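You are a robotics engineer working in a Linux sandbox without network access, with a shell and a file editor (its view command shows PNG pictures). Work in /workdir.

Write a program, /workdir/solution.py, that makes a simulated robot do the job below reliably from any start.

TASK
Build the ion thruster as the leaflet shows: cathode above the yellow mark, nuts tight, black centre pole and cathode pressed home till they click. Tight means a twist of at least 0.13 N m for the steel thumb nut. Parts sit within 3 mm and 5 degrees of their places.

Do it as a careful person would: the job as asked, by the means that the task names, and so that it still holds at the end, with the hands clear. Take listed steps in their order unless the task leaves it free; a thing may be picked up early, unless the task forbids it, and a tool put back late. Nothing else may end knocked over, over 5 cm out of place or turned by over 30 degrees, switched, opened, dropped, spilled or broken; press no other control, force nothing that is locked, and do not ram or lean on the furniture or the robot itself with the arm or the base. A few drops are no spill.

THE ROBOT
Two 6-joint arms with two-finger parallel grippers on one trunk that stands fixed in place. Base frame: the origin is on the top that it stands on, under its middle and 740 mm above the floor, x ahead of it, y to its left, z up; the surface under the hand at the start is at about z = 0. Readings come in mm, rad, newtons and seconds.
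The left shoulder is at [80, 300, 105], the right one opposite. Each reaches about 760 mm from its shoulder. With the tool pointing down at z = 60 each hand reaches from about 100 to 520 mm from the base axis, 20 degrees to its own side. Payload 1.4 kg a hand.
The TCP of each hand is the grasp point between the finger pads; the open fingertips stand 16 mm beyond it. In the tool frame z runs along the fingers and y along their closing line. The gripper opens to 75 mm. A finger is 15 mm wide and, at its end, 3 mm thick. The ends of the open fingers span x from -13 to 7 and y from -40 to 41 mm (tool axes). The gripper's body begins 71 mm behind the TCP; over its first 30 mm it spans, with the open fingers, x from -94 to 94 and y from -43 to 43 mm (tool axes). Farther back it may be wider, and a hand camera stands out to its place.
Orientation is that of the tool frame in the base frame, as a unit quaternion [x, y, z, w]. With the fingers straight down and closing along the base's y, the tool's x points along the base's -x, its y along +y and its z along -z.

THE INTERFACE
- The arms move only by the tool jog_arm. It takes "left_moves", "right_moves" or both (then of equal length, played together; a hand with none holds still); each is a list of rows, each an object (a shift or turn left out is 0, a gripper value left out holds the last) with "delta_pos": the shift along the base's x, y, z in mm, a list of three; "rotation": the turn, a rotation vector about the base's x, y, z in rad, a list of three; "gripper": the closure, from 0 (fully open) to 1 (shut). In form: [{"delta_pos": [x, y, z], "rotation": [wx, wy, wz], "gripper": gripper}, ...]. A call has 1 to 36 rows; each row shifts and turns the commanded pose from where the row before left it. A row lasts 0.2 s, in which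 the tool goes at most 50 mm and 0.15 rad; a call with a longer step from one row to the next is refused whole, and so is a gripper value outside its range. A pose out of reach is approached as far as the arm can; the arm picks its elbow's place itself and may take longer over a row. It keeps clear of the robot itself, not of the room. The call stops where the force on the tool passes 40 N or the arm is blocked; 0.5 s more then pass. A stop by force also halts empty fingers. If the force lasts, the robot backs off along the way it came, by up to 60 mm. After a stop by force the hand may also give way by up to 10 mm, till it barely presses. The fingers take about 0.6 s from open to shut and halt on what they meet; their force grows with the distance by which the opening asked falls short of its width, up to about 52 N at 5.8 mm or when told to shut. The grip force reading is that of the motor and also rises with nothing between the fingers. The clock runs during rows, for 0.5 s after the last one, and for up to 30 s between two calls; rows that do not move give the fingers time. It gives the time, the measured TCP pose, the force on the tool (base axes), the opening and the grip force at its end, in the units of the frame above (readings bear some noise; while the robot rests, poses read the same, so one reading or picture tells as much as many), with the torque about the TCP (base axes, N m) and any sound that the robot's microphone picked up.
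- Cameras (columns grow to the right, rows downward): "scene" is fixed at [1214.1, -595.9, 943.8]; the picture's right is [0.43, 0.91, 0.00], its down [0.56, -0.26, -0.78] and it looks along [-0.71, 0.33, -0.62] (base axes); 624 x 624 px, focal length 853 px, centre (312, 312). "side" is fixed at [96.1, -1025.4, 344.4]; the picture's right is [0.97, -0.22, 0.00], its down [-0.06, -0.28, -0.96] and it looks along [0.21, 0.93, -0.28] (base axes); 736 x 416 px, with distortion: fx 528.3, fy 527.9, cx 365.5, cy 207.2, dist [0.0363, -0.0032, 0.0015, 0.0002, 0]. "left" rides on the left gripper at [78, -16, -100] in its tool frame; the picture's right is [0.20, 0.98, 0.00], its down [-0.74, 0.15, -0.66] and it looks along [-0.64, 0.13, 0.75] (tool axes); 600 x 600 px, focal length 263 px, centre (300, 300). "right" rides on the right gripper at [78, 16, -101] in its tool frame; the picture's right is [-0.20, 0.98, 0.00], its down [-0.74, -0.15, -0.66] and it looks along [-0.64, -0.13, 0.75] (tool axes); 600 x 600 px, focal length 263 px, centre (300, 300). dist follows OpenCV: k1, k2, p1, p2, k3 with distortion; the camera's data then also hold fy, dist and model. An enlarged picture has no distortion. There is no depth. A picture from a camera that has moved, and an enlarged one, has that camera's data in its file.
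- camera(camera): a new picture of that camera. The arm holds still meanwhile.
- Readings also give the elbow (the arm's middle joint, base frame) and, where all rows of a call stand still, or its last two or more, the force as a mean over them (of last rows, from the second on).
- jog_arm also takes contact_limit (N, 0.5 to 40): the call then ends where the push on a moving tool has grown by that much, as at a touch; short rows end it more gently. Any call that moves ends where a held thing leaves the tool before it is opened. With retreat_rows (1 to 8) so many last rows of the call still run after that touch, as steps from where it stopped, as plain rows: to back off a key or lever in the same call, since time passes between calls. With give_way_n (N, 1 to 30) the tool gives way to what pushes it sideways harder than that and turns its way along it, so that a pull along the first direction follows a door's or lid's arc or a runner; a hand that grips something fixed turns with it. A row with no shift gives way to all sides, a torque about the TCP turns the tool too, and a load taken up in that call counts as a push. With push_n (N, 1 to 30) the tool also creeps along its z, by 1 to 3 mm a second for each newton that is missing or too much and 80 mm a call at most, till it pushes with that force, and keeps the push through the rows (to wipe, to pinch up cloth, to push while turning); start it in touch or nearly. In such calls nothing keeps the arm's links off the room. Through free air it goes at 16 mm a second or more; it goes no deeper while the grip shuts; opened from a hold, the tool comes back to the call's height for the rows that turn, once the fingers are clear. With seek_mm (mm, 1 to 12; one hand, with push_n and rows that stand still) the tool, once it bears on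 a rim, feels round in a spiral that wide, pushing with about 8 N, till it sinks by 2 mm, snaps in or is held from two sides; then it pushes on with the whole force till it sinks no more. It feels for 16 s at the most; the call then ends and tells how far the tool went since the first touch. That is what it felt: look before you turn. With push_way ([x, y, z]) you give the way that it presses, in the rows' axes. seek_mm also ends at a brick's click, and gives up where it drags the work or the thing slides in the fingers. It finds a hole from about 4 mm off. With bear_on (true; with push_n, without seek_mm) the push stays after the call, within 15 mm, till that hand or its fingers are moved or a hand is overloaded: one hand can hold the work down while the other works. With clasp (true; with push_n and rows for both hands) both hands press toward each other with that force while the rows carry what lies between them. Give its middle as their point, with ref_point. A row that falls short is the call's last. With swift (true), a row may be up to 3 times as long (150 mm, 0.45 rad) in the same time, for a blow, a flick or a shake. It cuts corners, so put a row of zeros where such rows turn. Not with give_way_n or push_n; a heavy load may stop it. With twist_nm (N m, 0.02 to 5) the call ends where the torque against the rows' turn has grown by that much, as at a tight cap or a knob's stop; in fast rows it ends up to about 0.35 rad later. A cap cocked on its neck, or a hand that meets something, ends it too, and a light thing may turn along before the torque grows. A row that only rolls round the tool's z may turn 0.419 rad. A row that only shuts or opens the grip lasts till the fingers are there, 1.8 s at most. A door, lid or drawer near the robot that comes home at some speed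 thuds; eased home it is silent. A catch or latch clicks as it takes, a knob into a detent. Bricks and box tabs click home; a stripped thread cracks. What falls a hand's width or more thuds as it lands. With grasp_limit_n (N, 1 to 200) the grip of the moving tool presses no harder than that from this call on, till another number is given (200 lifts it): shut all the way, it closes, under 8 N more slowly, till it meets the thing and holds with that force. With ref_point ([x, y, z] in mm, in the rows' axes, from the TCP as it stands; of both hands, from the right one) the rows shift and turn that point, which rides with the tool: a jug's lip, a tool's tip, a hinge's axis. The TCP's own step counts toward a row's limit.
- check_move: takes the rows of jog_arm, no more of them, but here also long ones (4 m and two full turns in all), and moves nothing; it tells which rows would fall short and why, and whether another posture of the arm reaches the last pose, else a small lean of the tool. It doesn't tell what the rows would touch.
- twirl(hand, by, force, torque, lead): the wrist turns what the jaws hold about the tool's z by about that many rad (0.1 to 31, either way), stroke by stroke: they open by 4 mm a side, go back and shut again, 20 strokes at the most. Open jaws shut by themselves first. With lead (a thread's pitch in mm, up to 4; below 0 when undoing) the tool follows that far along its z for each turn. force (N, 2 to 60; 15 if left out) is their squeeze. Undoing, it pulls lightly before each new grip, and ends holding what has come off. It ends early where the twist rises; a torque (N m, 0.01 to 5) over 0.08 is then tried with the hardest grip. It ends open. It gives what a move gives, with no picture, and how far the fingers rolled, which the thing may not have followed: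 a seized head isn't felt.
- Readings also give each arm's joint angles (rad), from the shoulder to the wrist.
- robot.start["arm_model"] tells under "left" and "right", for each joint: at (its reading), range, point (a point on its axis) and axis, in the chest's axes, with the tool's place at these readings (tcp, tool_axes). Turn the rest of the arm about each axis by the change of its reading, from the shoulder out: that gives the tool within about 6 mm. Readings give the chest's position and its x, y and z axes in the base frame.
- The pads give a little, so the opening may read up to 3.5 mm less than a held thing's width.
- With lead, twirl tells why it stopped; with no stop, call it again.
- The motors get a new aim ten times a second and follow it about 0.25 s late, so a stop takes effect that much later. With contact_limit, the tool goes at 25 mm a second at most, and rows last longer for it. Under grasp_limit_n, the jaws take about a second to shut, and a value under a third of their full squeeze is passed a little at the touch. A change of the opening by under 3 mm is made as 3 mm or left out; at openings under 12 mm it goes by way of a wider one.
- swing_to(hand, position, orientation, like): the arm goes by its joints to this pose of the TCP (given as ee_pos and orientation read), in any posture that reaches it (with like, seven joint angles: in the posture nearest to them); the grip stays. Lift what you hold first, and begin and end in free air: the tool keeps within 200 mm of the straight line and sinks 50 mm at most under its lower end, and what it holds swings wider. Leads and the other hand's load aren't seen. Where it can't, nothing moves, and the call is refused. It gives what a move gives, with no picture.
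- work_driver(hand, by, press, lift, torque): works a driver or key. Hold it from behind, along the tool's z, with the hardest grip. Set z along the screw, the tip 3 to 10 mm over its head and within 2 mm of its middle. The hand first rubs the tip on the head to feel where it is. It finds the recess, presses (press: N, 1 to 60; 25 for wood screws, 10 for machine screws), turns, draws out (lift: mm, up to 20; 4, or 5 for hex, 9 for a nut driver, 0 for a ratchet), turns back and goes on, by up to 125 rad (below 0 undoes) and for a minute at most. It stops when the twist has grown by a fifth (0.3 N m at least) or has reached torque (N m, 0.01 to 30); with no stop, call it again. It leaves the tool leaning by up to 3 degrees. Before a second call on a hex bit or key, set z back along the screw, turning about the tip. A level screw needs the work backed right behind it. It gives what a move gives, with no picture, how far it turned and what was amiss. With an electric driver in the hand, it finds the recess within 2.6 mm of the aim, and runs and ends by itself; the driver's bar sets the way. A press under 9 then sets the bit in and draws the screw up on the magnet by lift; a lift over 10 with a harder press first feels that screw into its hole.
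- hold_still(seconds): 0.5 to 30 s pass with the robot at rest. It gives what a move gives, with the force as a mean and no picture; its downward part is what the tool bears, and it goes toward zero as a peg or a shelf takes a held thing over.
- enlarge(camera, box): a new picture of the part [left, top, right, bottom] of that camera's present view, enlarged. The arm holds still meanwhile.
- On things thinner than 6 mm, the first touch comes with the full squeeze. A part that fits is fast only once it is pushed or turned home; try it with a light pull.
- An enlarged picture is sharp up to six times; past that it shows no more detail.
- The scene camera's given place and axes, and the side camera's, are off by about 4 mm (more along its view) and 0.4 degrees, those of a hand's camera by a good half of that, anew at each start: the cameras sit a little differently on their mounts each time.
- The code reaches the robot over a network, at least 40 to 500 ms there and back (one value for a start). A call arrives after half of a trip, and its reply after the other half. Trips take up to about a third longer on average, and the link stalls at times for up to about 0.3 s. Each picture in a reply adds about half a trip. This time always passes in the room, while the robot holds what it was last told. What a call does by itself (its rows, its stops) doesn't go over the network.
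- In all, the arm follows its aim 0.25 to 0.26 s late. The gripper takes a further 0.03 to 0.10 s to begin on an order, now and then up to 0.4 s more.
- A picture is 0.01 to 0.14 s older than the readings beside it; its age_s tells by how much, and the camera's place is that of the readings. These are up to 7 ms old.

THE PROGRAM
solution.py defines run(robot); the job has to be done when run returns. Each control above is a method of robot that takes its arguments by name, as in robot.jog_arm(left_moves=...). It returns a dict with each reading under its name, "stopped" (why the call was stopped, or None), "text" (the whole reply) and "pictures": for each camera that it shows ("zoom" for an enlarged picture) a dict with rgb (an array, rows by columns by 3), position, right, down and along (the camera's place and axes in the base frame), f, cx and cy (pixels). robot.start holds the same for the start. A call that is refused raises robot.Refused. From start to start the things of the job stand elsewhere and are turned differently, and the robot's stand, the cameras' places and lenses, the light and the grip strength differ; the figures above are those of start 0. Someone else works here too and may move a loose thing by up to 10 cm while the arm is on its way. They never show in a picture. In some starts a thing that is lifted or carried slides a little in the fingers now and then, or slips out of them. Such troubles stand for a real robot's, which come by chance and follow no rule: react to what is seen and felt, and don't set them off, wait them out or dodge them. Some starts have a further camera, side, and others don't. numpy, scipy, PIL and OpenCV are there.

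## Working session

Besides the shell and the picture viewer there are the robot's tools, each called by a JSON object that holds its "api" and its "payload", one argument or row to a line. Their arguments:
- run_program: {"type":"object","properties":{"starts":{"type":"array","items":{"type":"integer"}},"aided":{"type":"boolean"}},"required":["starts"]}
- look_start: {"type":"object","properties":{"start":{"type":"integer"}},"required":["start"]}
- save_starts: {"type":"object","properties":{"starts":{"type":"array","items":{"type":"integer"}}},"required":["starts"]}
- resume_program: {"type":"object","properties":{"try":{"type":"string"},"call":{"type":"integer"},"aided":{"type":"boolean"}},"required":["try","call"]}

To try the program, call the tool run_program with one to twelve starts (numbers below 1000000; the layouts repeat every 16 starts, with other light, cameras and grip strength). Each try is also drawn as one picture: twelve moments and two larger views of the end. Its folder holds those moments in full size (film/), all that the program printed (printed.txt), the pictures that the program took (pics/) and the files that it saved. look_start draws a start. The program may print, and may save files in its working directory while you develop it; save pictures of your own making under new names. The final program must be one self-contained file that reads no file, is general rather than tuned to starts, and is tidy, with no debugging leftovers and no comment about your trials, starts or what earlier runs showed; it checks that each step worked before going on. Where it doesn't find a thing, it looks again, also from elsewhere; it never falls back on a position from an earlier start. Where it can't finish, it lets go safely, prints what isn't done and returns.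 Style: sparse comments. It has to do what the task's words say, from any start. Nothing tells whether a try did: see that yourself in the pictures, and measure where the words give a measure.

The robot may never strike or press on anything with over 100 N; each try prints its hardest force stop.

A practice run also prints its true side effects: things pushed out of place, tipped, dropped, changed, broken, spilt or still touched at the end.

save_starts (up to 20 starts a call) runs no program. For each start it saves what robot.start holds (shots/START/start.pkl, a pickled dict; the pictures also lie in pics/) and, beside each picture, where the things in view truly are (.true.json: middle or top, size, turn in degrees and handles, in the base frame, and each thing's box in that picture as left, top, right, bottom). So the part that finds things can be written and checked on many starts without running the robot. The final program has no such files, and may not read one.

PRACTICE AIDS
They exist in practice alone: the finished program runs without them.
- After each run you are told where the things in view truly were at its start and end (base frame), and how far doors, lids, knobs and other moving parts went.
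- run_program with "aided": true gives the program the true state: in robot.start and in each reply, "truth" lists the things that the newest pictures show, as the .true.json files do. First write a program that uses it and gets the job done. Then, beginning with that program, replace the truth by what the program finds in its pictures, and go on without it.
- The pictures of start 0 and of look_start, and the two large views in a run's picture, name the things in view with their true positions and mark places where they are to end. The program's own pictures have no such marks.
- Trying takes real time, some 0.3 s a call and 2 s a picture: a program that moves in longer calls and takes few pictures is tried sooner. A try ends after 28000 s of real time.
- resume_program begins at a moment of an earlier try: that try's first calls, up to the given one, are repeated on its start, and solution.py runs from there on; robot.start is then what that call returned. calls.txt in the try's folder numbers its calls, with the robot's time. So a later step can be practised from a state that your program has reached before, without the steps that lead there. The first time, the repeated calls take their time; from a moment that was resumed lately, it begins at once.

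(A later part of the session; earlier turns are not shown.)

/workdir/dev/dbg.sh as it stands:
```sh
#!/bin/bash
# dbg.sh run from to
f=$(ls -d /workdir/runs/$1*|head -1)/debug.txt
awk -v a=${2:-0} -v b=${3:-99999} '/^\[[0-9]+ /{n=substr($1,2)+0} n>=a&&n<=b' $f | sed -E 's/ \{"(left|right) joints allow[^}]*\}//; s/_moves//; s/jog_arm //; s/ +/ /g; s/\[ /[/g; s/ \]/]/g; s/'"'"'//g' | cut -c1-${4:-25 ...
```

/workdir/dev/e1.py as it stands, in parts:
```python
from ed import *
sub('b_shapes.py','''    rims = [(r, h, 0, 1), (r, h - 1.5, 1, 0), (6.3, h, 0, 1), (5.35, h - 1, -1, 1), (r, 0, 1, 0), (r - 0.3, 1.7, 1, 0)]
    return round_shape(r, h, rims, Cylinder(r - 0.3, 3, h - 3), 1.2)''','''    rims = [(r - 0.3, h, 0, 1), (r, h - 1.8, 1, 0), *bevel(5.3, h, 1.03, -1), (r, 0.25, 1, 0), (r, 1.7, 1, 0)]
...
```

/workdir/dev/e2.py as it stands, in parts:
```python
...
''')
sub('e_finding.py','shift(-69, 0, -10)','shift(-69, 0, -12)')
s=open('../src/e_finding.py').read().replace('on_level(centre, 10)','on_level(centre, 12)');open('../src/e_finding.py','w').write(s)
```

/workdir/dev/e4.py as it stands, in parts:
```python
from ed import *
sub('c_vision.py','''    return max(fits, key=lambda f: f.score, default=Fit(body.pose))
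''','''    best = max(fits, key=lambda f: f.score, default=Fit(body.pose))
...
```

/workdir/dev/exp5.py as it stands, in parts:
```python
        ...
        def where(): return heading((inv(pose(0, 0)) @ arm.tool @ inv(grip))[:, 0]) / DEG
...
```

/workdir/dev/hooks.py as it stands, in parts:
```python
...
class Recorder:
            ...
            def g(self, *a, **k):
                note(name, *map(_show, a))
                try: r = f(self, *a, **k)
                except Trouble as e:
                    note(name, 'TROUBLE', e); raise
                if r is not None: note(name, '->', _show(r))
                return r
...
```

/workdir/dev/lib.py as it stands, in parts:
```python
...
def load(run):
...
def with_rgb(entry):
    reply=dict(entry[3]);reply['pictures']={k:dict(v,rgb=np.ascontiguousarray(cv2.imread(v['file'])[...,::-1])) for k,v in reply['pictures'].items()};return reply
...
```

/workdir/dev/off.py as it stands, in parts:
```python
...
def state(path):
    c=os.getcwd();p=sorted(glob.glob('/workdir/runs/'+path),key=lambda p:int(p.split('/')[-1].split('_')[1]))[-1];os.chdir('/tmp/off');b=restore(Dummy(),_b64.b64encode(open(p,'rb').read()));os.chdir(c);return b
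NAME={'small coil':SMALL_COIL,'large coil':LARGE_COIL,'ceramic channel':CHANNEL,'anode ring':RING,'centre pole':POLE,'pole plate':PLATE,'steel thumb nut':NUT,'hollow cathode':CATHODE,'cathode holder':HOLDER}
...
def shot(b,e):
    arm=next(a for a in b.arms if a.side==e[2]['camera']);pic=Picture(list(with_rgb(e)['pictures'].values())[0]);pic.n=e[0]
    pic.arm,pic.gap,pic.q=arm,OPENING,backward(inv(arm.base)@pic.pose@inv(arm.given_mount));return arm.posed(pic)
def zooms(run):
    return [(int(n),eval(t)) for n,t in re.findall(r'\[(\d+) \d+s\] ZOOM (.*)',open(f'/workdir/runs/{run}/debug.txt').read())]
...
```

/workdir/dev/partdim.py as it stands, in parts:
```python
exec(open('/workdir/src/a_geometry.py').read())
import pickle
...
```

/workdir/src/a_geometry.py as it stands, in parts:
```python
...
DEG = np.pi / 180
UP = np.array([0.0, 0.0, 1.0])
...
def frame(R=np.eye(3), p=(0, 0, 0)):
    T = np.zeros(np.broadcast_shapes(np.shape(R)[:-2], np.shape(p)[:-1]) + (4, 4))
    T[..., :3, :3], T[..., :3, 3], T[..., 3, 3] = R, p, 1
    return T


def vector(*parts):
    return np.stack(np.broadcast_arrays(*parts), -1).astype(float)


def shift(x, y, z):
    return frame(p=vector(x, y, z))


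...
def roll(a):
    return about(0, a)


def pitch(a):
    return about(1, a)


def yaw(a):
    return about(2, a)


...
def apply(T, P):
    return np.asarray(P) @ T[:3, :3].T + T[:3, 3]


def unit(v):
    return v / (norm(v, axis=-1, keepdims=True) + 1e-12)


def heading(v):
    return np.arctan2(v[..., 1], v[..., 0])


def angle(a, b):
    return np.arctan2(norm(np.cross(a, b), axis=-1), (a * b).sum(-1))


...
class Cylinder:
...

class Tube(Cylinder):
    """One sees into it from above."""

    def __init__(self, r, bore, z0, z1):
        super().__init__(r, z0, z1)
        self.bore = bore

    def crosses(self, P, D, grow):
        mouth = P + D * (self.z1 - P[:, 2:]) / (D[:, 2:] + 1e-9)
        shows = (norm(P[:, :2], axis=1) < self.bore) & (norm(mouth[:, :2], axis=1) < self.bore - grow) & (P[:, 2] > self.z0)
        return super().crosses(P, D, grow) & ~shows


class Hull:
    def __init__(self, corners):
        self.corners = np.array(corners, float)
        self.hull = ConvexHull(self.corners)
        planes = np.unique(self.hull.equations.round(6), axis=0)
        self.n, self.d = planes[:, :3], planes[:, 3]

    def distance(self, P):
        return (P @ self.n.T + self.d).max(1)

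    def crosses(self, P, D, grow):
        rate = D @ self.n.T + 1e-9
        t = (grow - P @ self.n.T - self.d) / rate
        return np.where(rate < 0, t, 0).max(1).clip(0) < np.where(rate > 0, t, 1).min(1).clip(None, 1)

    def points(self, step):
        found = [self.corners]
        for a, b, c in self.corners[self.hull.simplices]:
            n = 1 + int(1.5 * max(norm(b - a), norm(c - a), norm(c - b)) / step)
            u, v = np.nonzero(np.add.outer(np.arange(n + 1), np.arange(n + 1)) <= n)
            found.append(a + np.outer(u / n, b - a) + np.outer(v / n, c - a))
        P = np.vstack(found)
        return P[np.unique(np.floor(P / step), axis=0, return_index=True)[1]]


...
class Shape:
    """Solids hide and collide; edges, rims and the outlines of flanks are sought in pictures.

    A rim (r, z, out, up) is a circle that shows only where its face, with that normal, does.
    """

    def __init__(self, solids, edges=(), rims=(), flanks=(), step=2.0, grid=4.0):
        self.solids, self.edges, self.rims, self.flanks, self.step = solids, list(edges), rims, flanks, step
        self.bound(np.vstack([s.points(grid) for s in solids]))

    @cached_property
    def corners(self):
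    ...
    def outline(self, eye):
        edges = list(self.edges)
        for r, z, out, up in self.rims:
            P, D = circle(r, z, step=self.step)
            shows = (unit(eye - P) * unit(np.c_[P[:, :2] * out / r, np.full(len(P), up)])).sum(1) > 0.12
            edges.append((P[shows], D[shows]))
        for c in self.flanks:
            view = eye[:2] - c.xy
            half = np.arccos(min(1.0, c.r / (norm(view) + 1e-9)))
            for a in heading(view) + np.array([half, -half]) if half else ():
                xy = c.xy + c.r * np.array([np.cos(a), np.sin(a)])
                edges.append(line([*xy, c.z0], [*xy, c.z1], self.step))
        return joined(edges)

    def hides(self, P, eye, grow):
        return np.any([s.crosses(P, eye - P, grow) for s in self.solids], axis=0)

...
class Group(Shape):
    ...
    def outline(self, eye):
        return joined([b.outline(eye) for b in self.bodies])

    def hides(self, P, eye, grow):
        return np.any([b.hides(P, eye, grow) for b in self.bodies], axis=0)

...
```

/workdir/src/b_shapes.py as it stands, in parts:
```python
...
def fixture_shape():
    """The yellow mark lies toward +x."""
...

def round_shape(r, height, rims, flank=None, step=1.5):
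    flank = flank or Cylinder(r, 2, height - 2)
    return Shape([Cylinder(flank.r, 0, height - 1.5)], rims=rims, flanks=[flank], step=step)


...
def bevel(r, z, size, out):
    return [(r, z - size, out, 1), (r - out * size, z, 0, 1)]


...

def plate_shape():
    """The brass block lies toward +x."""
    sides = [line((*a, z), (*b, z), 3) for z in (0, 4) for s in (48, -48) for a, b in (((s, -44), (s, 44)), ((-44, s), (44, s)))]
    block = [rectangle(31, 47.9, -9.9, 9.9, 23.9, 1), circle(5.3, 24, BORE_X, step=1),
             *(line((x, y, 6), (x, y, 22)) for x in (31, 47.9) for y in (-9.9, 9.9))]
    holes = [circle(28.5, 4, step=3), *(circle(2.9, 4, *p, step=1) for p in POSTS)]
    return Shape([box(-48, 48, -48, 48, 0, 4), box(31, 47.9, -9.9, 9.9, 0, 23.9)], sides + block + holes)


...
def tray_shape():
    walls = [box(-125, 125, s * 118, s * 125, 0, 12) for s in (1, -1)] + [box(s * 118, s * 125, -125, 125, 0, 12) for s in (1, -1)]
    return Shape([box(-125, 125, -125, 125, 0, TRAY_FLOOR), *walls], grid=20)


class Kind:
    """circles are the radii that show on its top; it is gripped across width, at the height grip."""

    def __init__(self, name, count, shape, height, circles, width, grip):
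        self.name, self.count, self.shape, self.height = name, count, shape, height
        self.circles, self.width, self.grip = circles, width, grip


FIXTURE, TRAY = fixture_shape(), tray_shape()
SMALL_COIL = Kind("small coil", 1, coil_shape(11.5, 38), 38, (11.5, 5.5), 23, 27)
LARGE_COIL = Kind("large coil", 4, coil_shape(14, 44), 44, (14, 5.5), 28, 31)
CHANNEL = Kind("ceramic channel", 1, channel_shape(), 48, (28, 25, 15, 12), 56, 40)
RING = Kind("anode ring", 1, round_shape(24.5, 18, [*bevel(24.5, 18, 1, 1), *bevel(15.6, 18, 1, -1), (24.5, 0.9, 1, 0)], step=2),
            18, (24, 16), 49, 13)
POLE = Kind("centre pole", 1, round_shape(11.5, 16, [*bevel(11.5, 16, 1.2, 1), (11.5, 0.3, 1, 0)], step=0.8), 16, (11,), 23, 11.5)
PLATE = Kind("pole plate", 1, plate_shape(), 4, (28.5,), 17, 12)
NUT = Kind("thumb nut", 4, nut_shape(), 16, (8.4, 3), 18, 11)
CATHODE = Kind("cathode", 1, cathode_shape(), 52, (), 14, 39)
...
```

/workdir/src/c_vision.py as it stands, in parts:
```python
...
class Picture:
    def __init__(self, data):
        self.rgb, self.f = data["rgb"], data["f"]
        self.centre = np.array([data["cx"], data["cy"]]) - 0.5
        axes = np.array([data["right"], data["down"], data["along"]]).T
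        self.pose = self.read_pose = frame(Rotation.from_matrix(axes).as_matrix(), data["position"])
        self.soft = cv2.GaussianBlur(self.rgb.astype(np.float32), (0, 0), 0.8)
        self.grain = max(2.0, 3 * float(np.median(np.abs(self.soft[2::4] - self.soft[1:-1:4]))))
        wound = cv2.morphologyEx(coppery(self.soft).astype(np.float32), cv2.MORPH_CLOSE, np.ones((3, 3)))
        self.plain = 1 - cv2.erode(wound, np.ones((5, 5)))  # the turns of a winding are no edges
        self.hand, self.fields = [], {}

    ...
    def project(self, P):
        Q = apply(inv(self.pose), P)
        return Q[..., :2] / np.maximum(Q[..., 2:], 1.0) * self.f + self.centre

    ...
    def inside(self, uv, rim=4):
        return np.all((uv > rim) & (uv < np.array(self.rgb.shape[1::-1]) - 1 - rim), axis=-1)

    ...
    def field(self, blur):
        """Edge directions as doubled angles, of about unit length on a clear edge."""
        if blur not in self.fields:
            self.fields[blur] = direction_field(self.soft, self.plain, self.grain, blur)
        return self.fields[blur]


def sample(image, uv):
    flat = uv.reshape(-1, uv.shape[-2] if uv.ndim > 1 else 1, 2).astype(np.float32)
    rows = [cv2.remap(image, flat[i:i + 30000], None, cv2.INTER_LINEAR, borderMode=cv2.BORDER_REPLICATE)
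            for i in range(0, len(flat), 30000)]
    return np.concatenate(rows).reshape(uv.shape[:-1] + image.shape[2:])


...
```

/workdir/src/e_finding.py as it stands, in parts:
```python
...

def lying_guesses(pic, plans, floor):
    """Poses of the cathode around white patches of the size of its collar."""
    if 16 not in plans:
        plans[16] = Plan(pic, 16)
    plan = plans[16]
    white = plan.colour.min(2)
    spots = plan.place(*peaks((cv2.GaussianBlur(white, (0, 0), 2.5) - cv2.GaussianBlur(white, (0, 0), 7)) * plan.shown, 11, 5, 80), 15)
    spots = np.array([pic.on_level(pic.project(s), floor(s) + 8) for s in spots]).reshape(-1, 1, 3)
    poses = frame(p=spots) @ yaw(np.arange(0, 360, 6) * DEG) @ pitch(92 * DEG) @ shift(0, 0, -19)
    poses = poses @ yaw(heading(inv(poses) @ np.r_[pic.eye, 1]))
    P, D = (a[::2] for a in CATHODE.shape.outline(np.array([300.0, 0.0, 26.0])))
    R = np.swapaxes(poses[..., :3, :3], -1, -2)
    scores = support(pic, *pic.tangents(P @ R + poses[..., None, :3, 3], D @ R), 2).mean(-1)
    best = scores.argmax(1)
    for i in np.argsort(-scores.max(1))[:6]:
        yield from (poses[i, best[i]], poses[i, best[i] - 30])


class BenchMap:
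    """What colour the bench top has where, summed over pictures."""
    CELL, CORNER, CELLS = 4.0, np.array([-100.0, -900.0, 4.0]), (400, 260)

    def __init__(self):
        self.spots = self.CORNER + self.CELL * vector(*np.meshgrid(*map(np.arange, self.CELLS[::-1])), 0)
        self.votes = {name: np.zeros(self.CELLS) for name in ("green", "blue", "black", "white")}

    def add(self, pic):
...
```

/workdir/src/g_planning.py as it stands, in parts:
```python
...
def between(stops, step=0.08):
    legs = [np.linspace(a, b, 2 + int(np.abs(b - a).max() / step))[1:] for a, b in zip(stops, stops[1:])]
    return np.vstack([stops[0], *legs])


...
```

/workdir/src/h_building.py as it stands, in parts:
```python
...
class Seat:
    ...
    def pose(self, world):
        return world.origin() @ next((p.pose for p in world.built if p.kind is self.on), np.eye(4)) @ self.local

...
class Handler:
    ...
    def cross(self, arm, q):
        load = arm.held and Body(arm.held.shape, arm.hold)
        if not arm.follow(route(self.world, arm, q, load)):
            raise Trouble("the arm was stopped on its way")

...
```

View /workdir/pics/a.png

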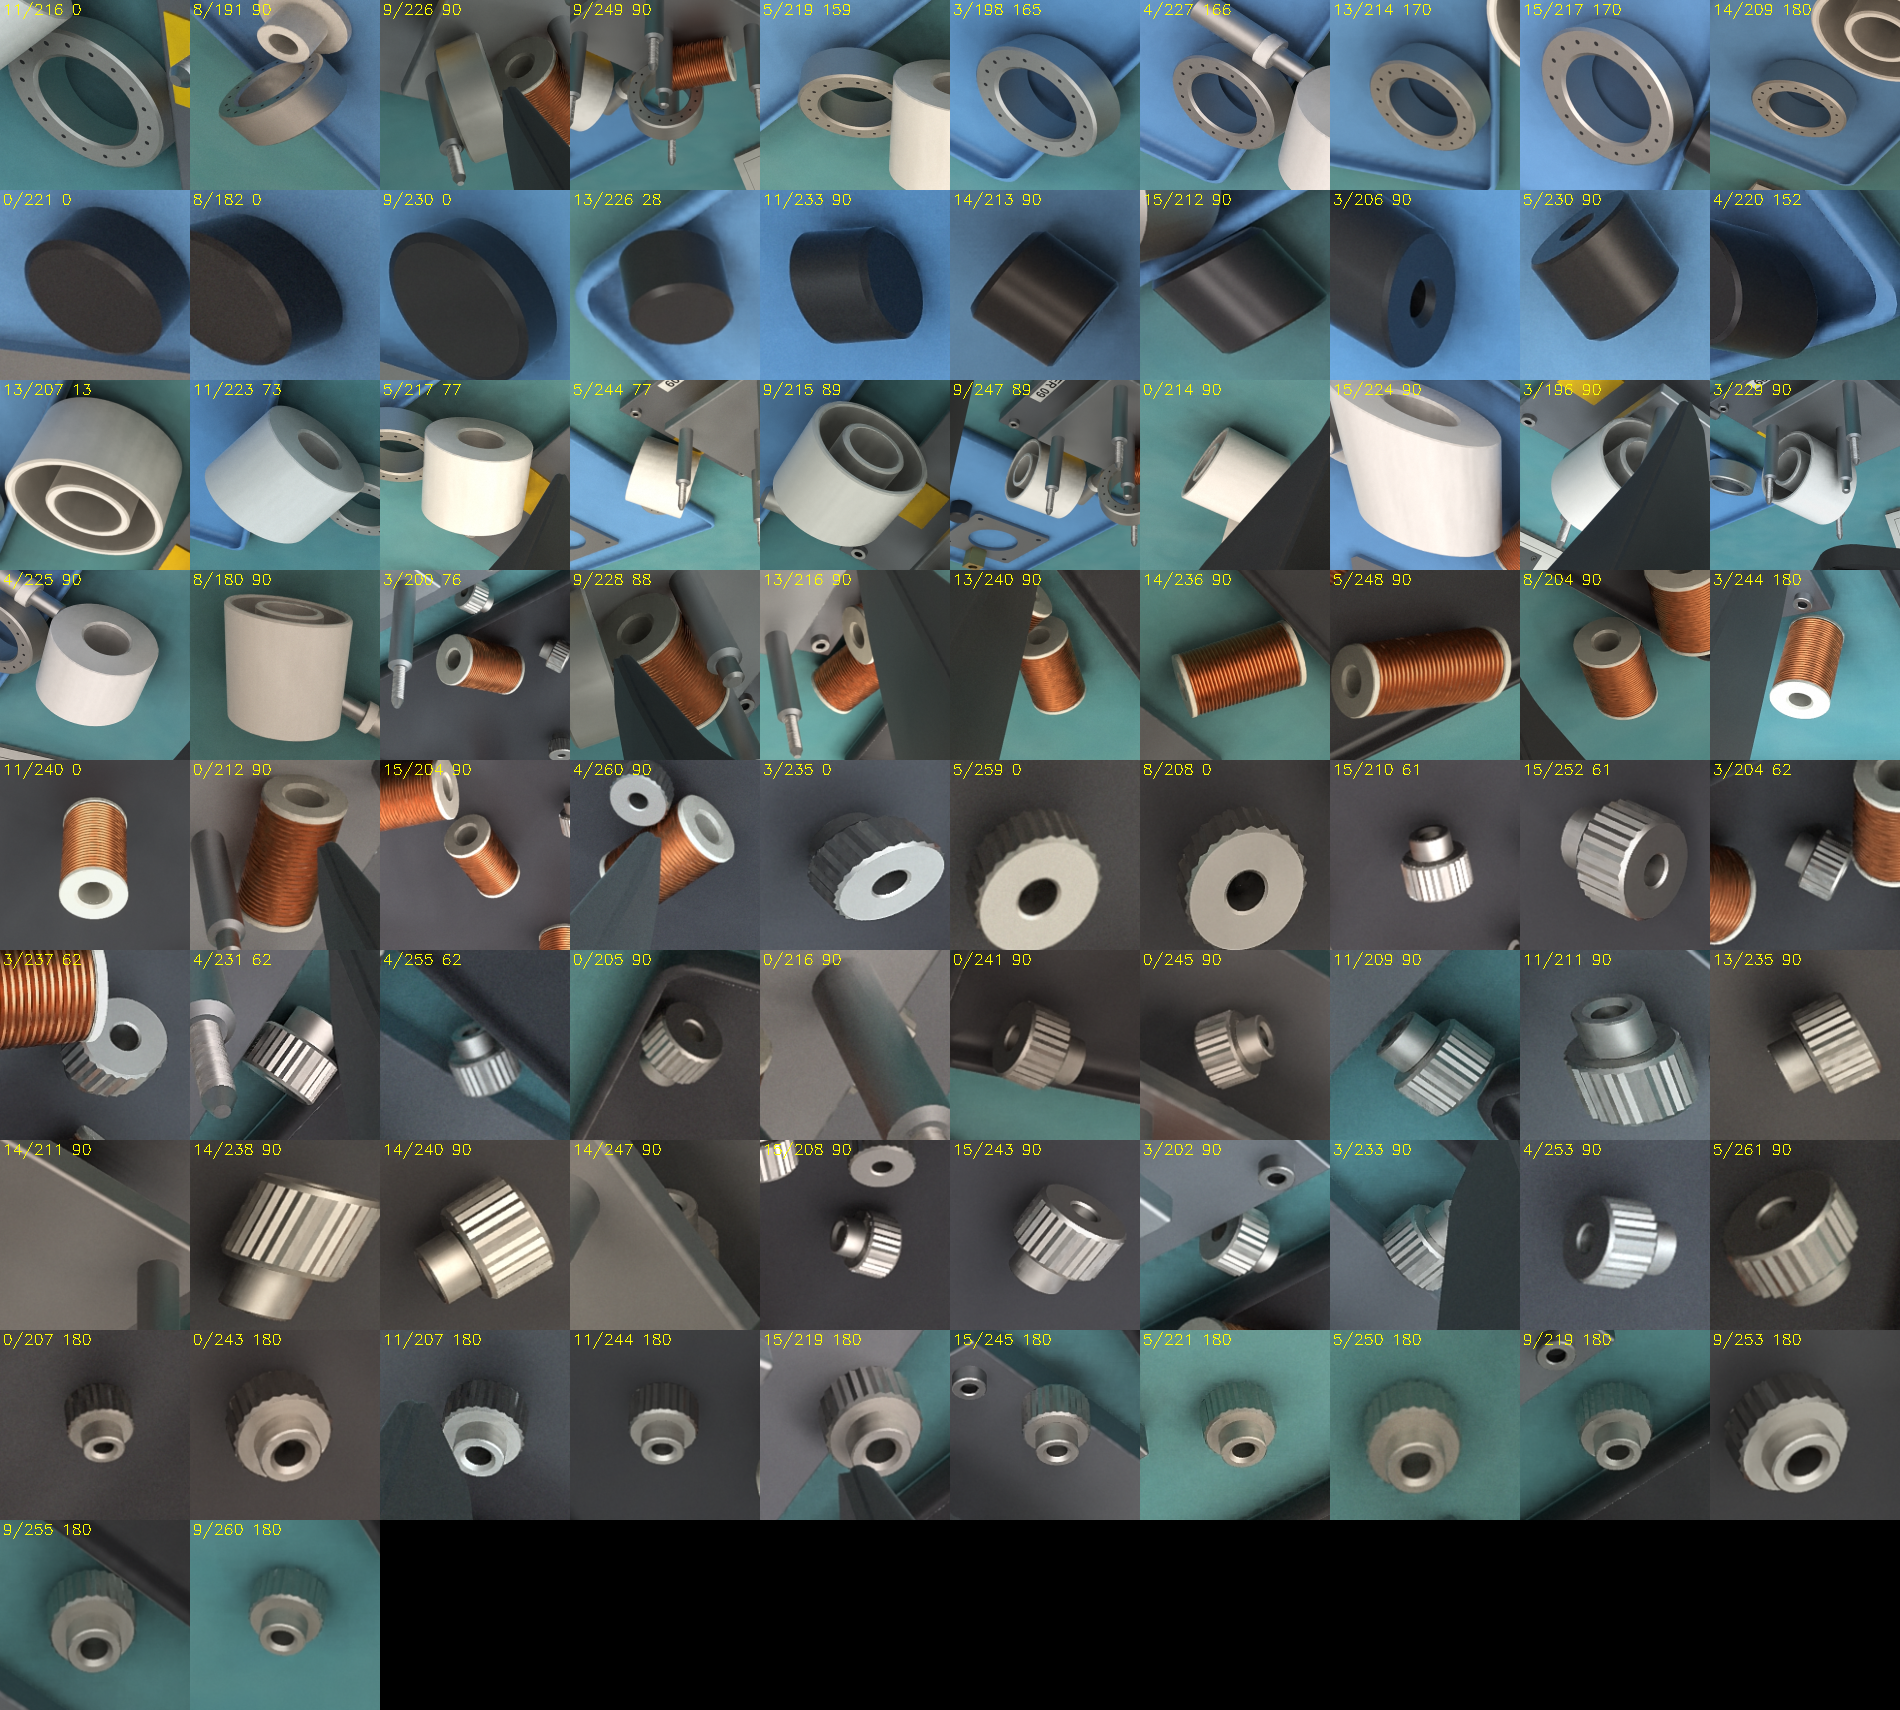

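```bash
cd /workdir/dev && cat > t.py <<'EOF'
from off import *
for run in ('022_start8','022_start3','022_start14','022_start0','022_start5'):
    L={e[0]:e for e in load(run)};n=[n for n,t in zooms(run) if 'centre' in t['name']][0]
    pic=Picture(list(with_rgb(L[n])['pictures'].values())[0]);g=pic.soft.mean(2);d=np.sqrt(((pic.soft[1:]-pic.soft[:-1])**2).mean(2))
    print(run,round(pic.grain,2),round(3*float(np.median(np.abs(pic.soft[2::4] - pic.soft[1:-1:4]))),2),[(lo,round(float(np.median(d[(g[1:]>lo)&(g[1:]<lo+25)])),2)) for lo in range(15,200,25) if ((g>lo)&(g<lo+25)).sum()>2000])
EOF
python t.py; cd ..; dev/dbg.sh 021_start5 520 724 170 | grep -E "scan|plan|locate" | head -24
```

```text
022_start8 2.17 2.17 [(15, 0.81), (40, 0.9), (65, 1.44), (90, 0.97), (115, 0.78), (140, 0.77)]
022_start3 2.0 1.24 [(40, 0.5), (65, 1.19), (90, 1.01), (115, 0.64), (140, 0.44), (165, 0.42)]
022_start14 2.0 1.2 [(15, 0.61), (40, 1.27), (65, 0.7), (90, 0.42), (115, 0.37)]
022_start0 2.0 1.85 [(15, 0.63), (40, 0.7), (65, 1.04), (90, 0.92), (115, 0.69), (140, 0.62)]
022_start5 2.0 1.81 [(40, 0.76), (65, 1.17), (90, 1.03), (115, 0.77), (140, 0.61), (165, 0.58)]
[522 1033s] scan 0.3s + [] - []
[528 1044s] scan 2.5s + [] - []
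[531 1046s] scan 0.4s + [thumb nut@[370. 120. 16.] 0.80] - []
[531 1046s] locate -> [thumb nut@[370. 120. 16.]]
[531 1046s] plan thumb nut@[370. 120. 16.] site[369. 18. 91.]
[531 1046s] plan -> opt(cost=0.38 arm=left above=[-0.51 0.31 1.72 0.9 -0.01 0.05] part=thumb nut@[370. 120. 16.] goal=site[369. 18. 91.])
[535 1056s] scan 1.2s + [] - [thumb nut@[370. 120. 16.]]
[535 1056s] locate thumb nut
[538 1061s] scan 0.3s + [] - []
[541 1064s] scan 0.3s + [] - []
[544 1066s] scan 0.3s + [] - []
[547 1071s] scan 0.3s + [] - []
[550 1074s] scan 0.3s + [] - []
[554 1083s] scan 0.3s + [] - []
[557 1087s] scan 0.3s + [thumb nut@[370. 120. 16.] 0.81] - []
[557 1087s] locate -> [thumb nut@[370. 120. 16.]]
[557 1087s] plan thumb nut@[370. 120. 16.] site[369. 18. 91.]
[557 1087s] plan -> opt(cost=0.40 arm=left above=[-0.5 0.32 1.73 0.89 0.01 0.05] part=thumb nut@[370. 120. 16.] goal=site[369. 18. 91.])
[561 1096s] scan 1.1s + [] - [thumb nut@[370. 120. 16.]]
[561 1096s] locate thumb nut
[564 1099s] scan 0.3s + [] - []
[567 1102s] scan 0.3s + [] - []
[570 1105s] scan 0.3s + [] - []
[573 1110s] scan 0.3s + [] - []
```

```bash
cd /workdir && cp -r src bak/src_022 && dev/e <<'EOF'
between('a_geometry.py','class Tube','class Hull','''class Tube(Cylinder):
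    """One sees into it from its ends."""

    def __init__(self, r, bore, z0, z1):
        super().__init__(r, z0, z1)
        self.bore = bore

    def crosses(self, P, D, grow):
        mouth = P + D * (np.where(D[:, 2:] > 0, self.z1, self.z0) - P[:, 2:]) / (D[:, 2:] + 1e-9)
        within = (norm(P[:, :2], axis=1) < self.bore) & (P[:, 2] > self.z0) & (P[:, 2] < self.z1)
        return super().crosses(P, D, grow) & ~(within & (norm(mouth[:, :2], axis=1) < self.bore - grow))


''')
sub('a_geometry.py','''A rim (r, z, out, up) is a circle that shows only where its face, with that normal, does.''','''A rim (r, z, out, up) is a circle; if it has a normal, it shows only where a face with that normal does.''')
sub('a_geometry.py','''np.full(len(P), up)])).sum(1) > 0.12''','''np.full(len(P), up)])).sum(1) >= 0.12 * any((out, up))''')
between('b_shapes.py','def round_shape','def plate_shape','''def bevel(r, z, size, out, up=1):
    return [(r, z - up * size, out, up), (r - out * size, z, 0, up)]


def both_ends(rims, height):
    return rims + [(r, height - z, out, -up) for r, z, out, up in rims]


def coil_shape(r, h):
    rims = both_ends([(r - 0.3, h, 0, 0), (r, h - 1.75, 1, 0), *bevel(5.3, h, 1.03, -1)], h)
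    return Shape([Tube(r - 0.25, 6.4, 0, h)], rims=rims, flanks=[Cylinder(r - 0.25, 3, h - 3)], step=1.2)


def channel_shape():
    rims = [bevel(r, 48, 0.8, out)[0] for r, out in ((28, 1), (24.9, -1), (15, 1), (11.9, -1))]
    rims += [(28, 0.5, 1, 0), (27.4, 0, 0, -1), (12.4, 0, 0, -1)]
    return Shape([Tube(28, 24.8, 0, 47), Tube(14.8, 11.8, 0, 47)], rims=rims, flanks=[Cylinder(28, 2, 46)], step=2)


def ring_shape():
    rims = both_ends([*bevel(24.5, 18, 1, 1), *bevel(15.6, 18, 1, -1)], 18)
    return Shape([Tube(24.5, 16.6, 1, 17), Tube(23.5, 16.6, 0, 18)], rims=rims, flanks=[Cylinder(24.5, 2, 16)], step=2)


def pole_shape():
    rims = [(11.5, 14.8, 1, 0.3), (10.3, 16, 0, 0), (11.5, 0.3, 0, 0), *bevel(3.3, 0, 0.9, -1, -1)]
    return Shape([Tube(11.5, 4.3, 0.3, 14.8), Cylinder(10.3, 8, 16)], rims=rims, flanks=[Cylinder(11.5, 2, 14)], step=0.8)


def nut_shape():
    rims = [(8.2, 16, 0, 0), (8.6, 6.5, 0, 0), (5.5, 6, 1, -1), *bevel(5.5, 0, 0.5, 1, -1), *both_ends(bevel(2.75, 16, 0.43, -1), 16)]
    solids = [Cylinder(8.55, 6.6, 15.2), Tube(8.2, 3.2, 6, 16), Tube(5.5, 3.2, 0.5, 7), Tube(5, 3.2, 0, 7)]
    return Shape(solids, rims=rims, flanks=[Cylinder(8.87, 7, 14), Cylinder(5.5, 0.5, 6)], step=0.7)


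''')
between('b_shapes.py','class Kind','PLATE = Kind','''class Kind:
    """circles are the radii that show on its top; it is gripped across width, at the height grip."""

    def __init__(self, name, count, shape, height, circles, width, grip, reversible=False):
        self.name, self.count, self.shape, self.height = name, count, shape, height
        self.circles, self.width, self.grip, self.reversible = circles, width, grip, reversible
        self.flip = shift(0, 0, height) @ roll(np.pi)


FIXTURE, TRAY = fixture_shape(), tray_shape()
SMALL_COIL = Kind("small coil", 1, coil_shape(11.5, 38), 38, (11.5, 5.5), 23, 27, reversible=True)
LARGE_COIL = Kind("large coil", 4, coil_shape(14, 44), 44, (14, 5.5), 28, 31, reversible=True)
CHANNEL = Kind("ceramic channel", 1, channel_shape(), 48, (28, 25, 15, 12), 56, 40)
RING = Kind("anode ring", 1, ring_shape(), 18, (24, 16), 49, 13, reversible=True)
POLE = Kind("centre pole", 1, pole_shape(), 16, (11,), 23, 11.5)
''')
sub('b_shapes.py','(8.4, 3), 18, 11)','(8.2, 3), 18, 11)')
sub('c_vision.py','self.grain = max(2.0, 3 *','self.grain = max(1.4, 2.6 *')
between('e_finding.py','def lying_guesses','class BenchMap','''CELLS = np.stack(np.meshgrid(np.arange(-11, 12), np.arange(-11, 12)), -1).reshape(-1, 2)


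@cache
def stencils(kind):
    """The kind's attitudes to the line of sight, and for each how its edges run in the cells of a patch."""
    attitudes, masks, cell = [], [], kind.shape.radius / 10
    for tilt, spin in product(np.arange(0, 91 if kind.reversible or kind is PLATE else 181, 15), range(0, 360, 30 if kind is PLATE else 360)):
        view = pitch((180 - tilt) * DEG) @ yaw(spin * DEG) @ shift(*-kind.shape.middle)
        eye = apply(inv(view), -250 * UP)
        P, D = kind.shape.outline(eye)
        shows = ~kind.shape.hides(P, eye, -0.15)
        for T in yaw(np.arange(0, 360, 10 if tilt % 180 or kind is PLATE else 360) * DEG) @ view:
            a, b = (Q[:, :2] / (1 + Q[:, 2:] / 250) / cell for Q in (apply(T, P[shows]), apply(T, (P + 0.1 * D)[shows])))
            turn = 2 * heading(b - a)
            share = (1 - np.abs(CELLS[:, None] - a)).clip(0).prod(-1)
            masks.append((share @ np.c_[np.cos(turn), np.sin(turn)]).ravel())
            attitudes.append(T)
    return np.array(attitudes), unit(np.array(masks, np.float32))


def tumbled_guesses(pic, kind, spots, most=12):
    """Poses of the kind in any attitude, with its middle near one of the spots."""
    attitudes, masks = stencils(kind)
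    cell, rays = kind.shape.radius / 10, unit(spots - pic.eye)
    across = unit(pic.pose[:3, 0] - (rays + pic.pose[:3, 2]) * (rays @ pic.pose[:3, :1]) / (1 + rays @ pic.pose[:3, 2:3]))
    axes = np.stack([across, np.cross(rays, across), rays], 1)
    uv = pic.project(spots)
    steps = pic.project(spots[:, None] + cell * axes[:, :2]) - uv[:, None]
    blurs = 2 ** np.log2(0.8 * norm(steps[:, 0], axis=1)).clip(0, 3).round()
    scores, best = np.zeros(len(spots)), np.zeros(len(spots), int)
    for blur in np.unique(blurs):
        chosen = np.nonzero(blurs == blur)[0]
        for i in np.array_split(chosen, 1 + len(chosen) // 2000):
            patches = sample(pic.field(blur), uv[i, None] + CELLS @ steps[i]).reshape(len(i), -1)
            match = patches @ masks.T / (norm(patches, axis=1, keepdims=True) + KK) ** PW
            scores[i], best[i] = match.max(1), match.argmax(1)
    for _ in range(min(most, len(spots))):
        i = scores.argmax()
        yield frame(axes[i].T, spots[i]) @ attitudes[best[i]]
        alike = attitudes[best, :3, 2] @ attitudes[best[i], :3, 2] > 0.87
        scores *= np.where(norm(spots - spots[i], axis=1) < 5 * cell, 0.93 * ~alike, 1)


KK, PW = 1.0, 0.5


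''')
EOF
cd dev; cat > det.py <<'EOF'
from off import *
import collections
def cases():
    for run in sorted(p.split('/')[-1] for p in glob.glob('/workdir/runs/022*')):
        L={e[0]:e for e in load(run)};b=state(run+'/state*')
        for n,t in zooms(run): yield run,b,L,n,t
def spots_for(pic,k,z):
    c=k.shape.radius/10;o=pic.eye[:2]
    S=vector(*np.meshgrid(np.arange(-420,420,c)+o[0],np.arange(-420,420,c)+o[1]),z).reshape(-1,3)
    uv=pic.project(S);ok=pic.inside(uv)&(norm(S-pic.eye,axis=1)<480);S,uv=S[ok],uv[ok]
    e=cv2.GaussianBlur(norm(pic.field(2),axis=2)*pic.free,(0,0),k.shape.radius*.5*pic.f/280)
    return S[sample(e,uv[:,None])[:,0]>0.05]
if __name__=='__main__':
    res=collections.defaultdict(list)
    for run,b,L,n,t in cases():
        k=NAME[t['name']];pic=shot(b,L[n-1]);c=np.array(t['centre']);S=spots_for(pic,k,2+k.width/2 if c[2]<40 else 38+k.width/2)
        for KK,PW in ((1,0),(1,.5),(1,1),(3,1)):
            t0=time.time();G=list(tumbled_guesses(pic,k,S,20));r=99
            for i,T in enumerate(G):
                m=apply(T,k.shape.middle);tilt=angle(T[:3,2],UP)/DEG;d=min(abs(tilt-t['tilt']),abs(180-tilt-t['tilt']) if k.reversible or k is POLE else 999)
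                if norm(np.cross(m-c,unit(c-pic.eye)))<8 and d<22: r=i;break
            res[KK,PW].append((k.name,r,len(S),time.time()-t0,f'{run[9:]}/{n}'))
    for key,v in res.items():
        print(key,[sum(x[1]<m for x in v) for m in (1,3,8,20,100)],np.mean([x[2] for x in v]),np.mean([x[3] for x in v]))
    print([(x[0],x[4],x[1]) for x in res[1,.5] if x[1]>7])
EOF
time python det.py
```

```text
(1, 0) [50, 77, 91, 102, 124] 7397.9838709677415 0.22471162003855552
(1, 0.5) [50, 77, 91, 102, 124] 7397.9838709677415 0.11845973230177356
(1, 1) [50, 77, 91, 102, 124] 7397.9838709677415 0.11778976263538483
(3, 1) [50, 77, 91, 102, 124] 7397.9838709677415 0.11903407496790733
[('thumb nut', '0/205', 11), ('ceramic channel', '0/214', 99), ('thumb nut', '0/216', 99), ('small coil', '0/235', 99), ('thumb nut', '0/241', 99), ('thumb nut', '0/245', 99), ('thumb nut', '11/209', 99), ('ceramic channel', '11/223', 11), ('large coil', '11/249', 99), ('large coil', '13/216', 99), ('thumb nut', '13/235', 99), ('thumb nut', '14/211', 99), ('thumb nut', '14/240', 99), ('thumb nut', '14/247', 99), ('cathode', '15/228', 99), ('thumb nut', '15/243', 99), ('ceramic channel', '3/196', 14), ('thumb nut', '3/202', 99), ('thumb nut', '3/204', 99), ('large coil', '3/231', 18), ('thumb nut', '3/233', 99), ('small coil', '4/218', 16), ('large coil', '4/229', 8), ('thumb nut', '4/231', 99), ('cathode', '4/233', 10), ('thumb nut', '4/255', 99), ('ceramic channel', '5/244', 10), ('thumb nut', '5/261', 99), ('anode ring', '8/191', 8), ('large coil', '9/217', 14), ('cathode', '9/221', 99), ('large coil', '9/228', 19), ('anode ring', '9/249', 99)]
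real	1m25.279s
user	2m36.174s
sys	0m3.159s
```

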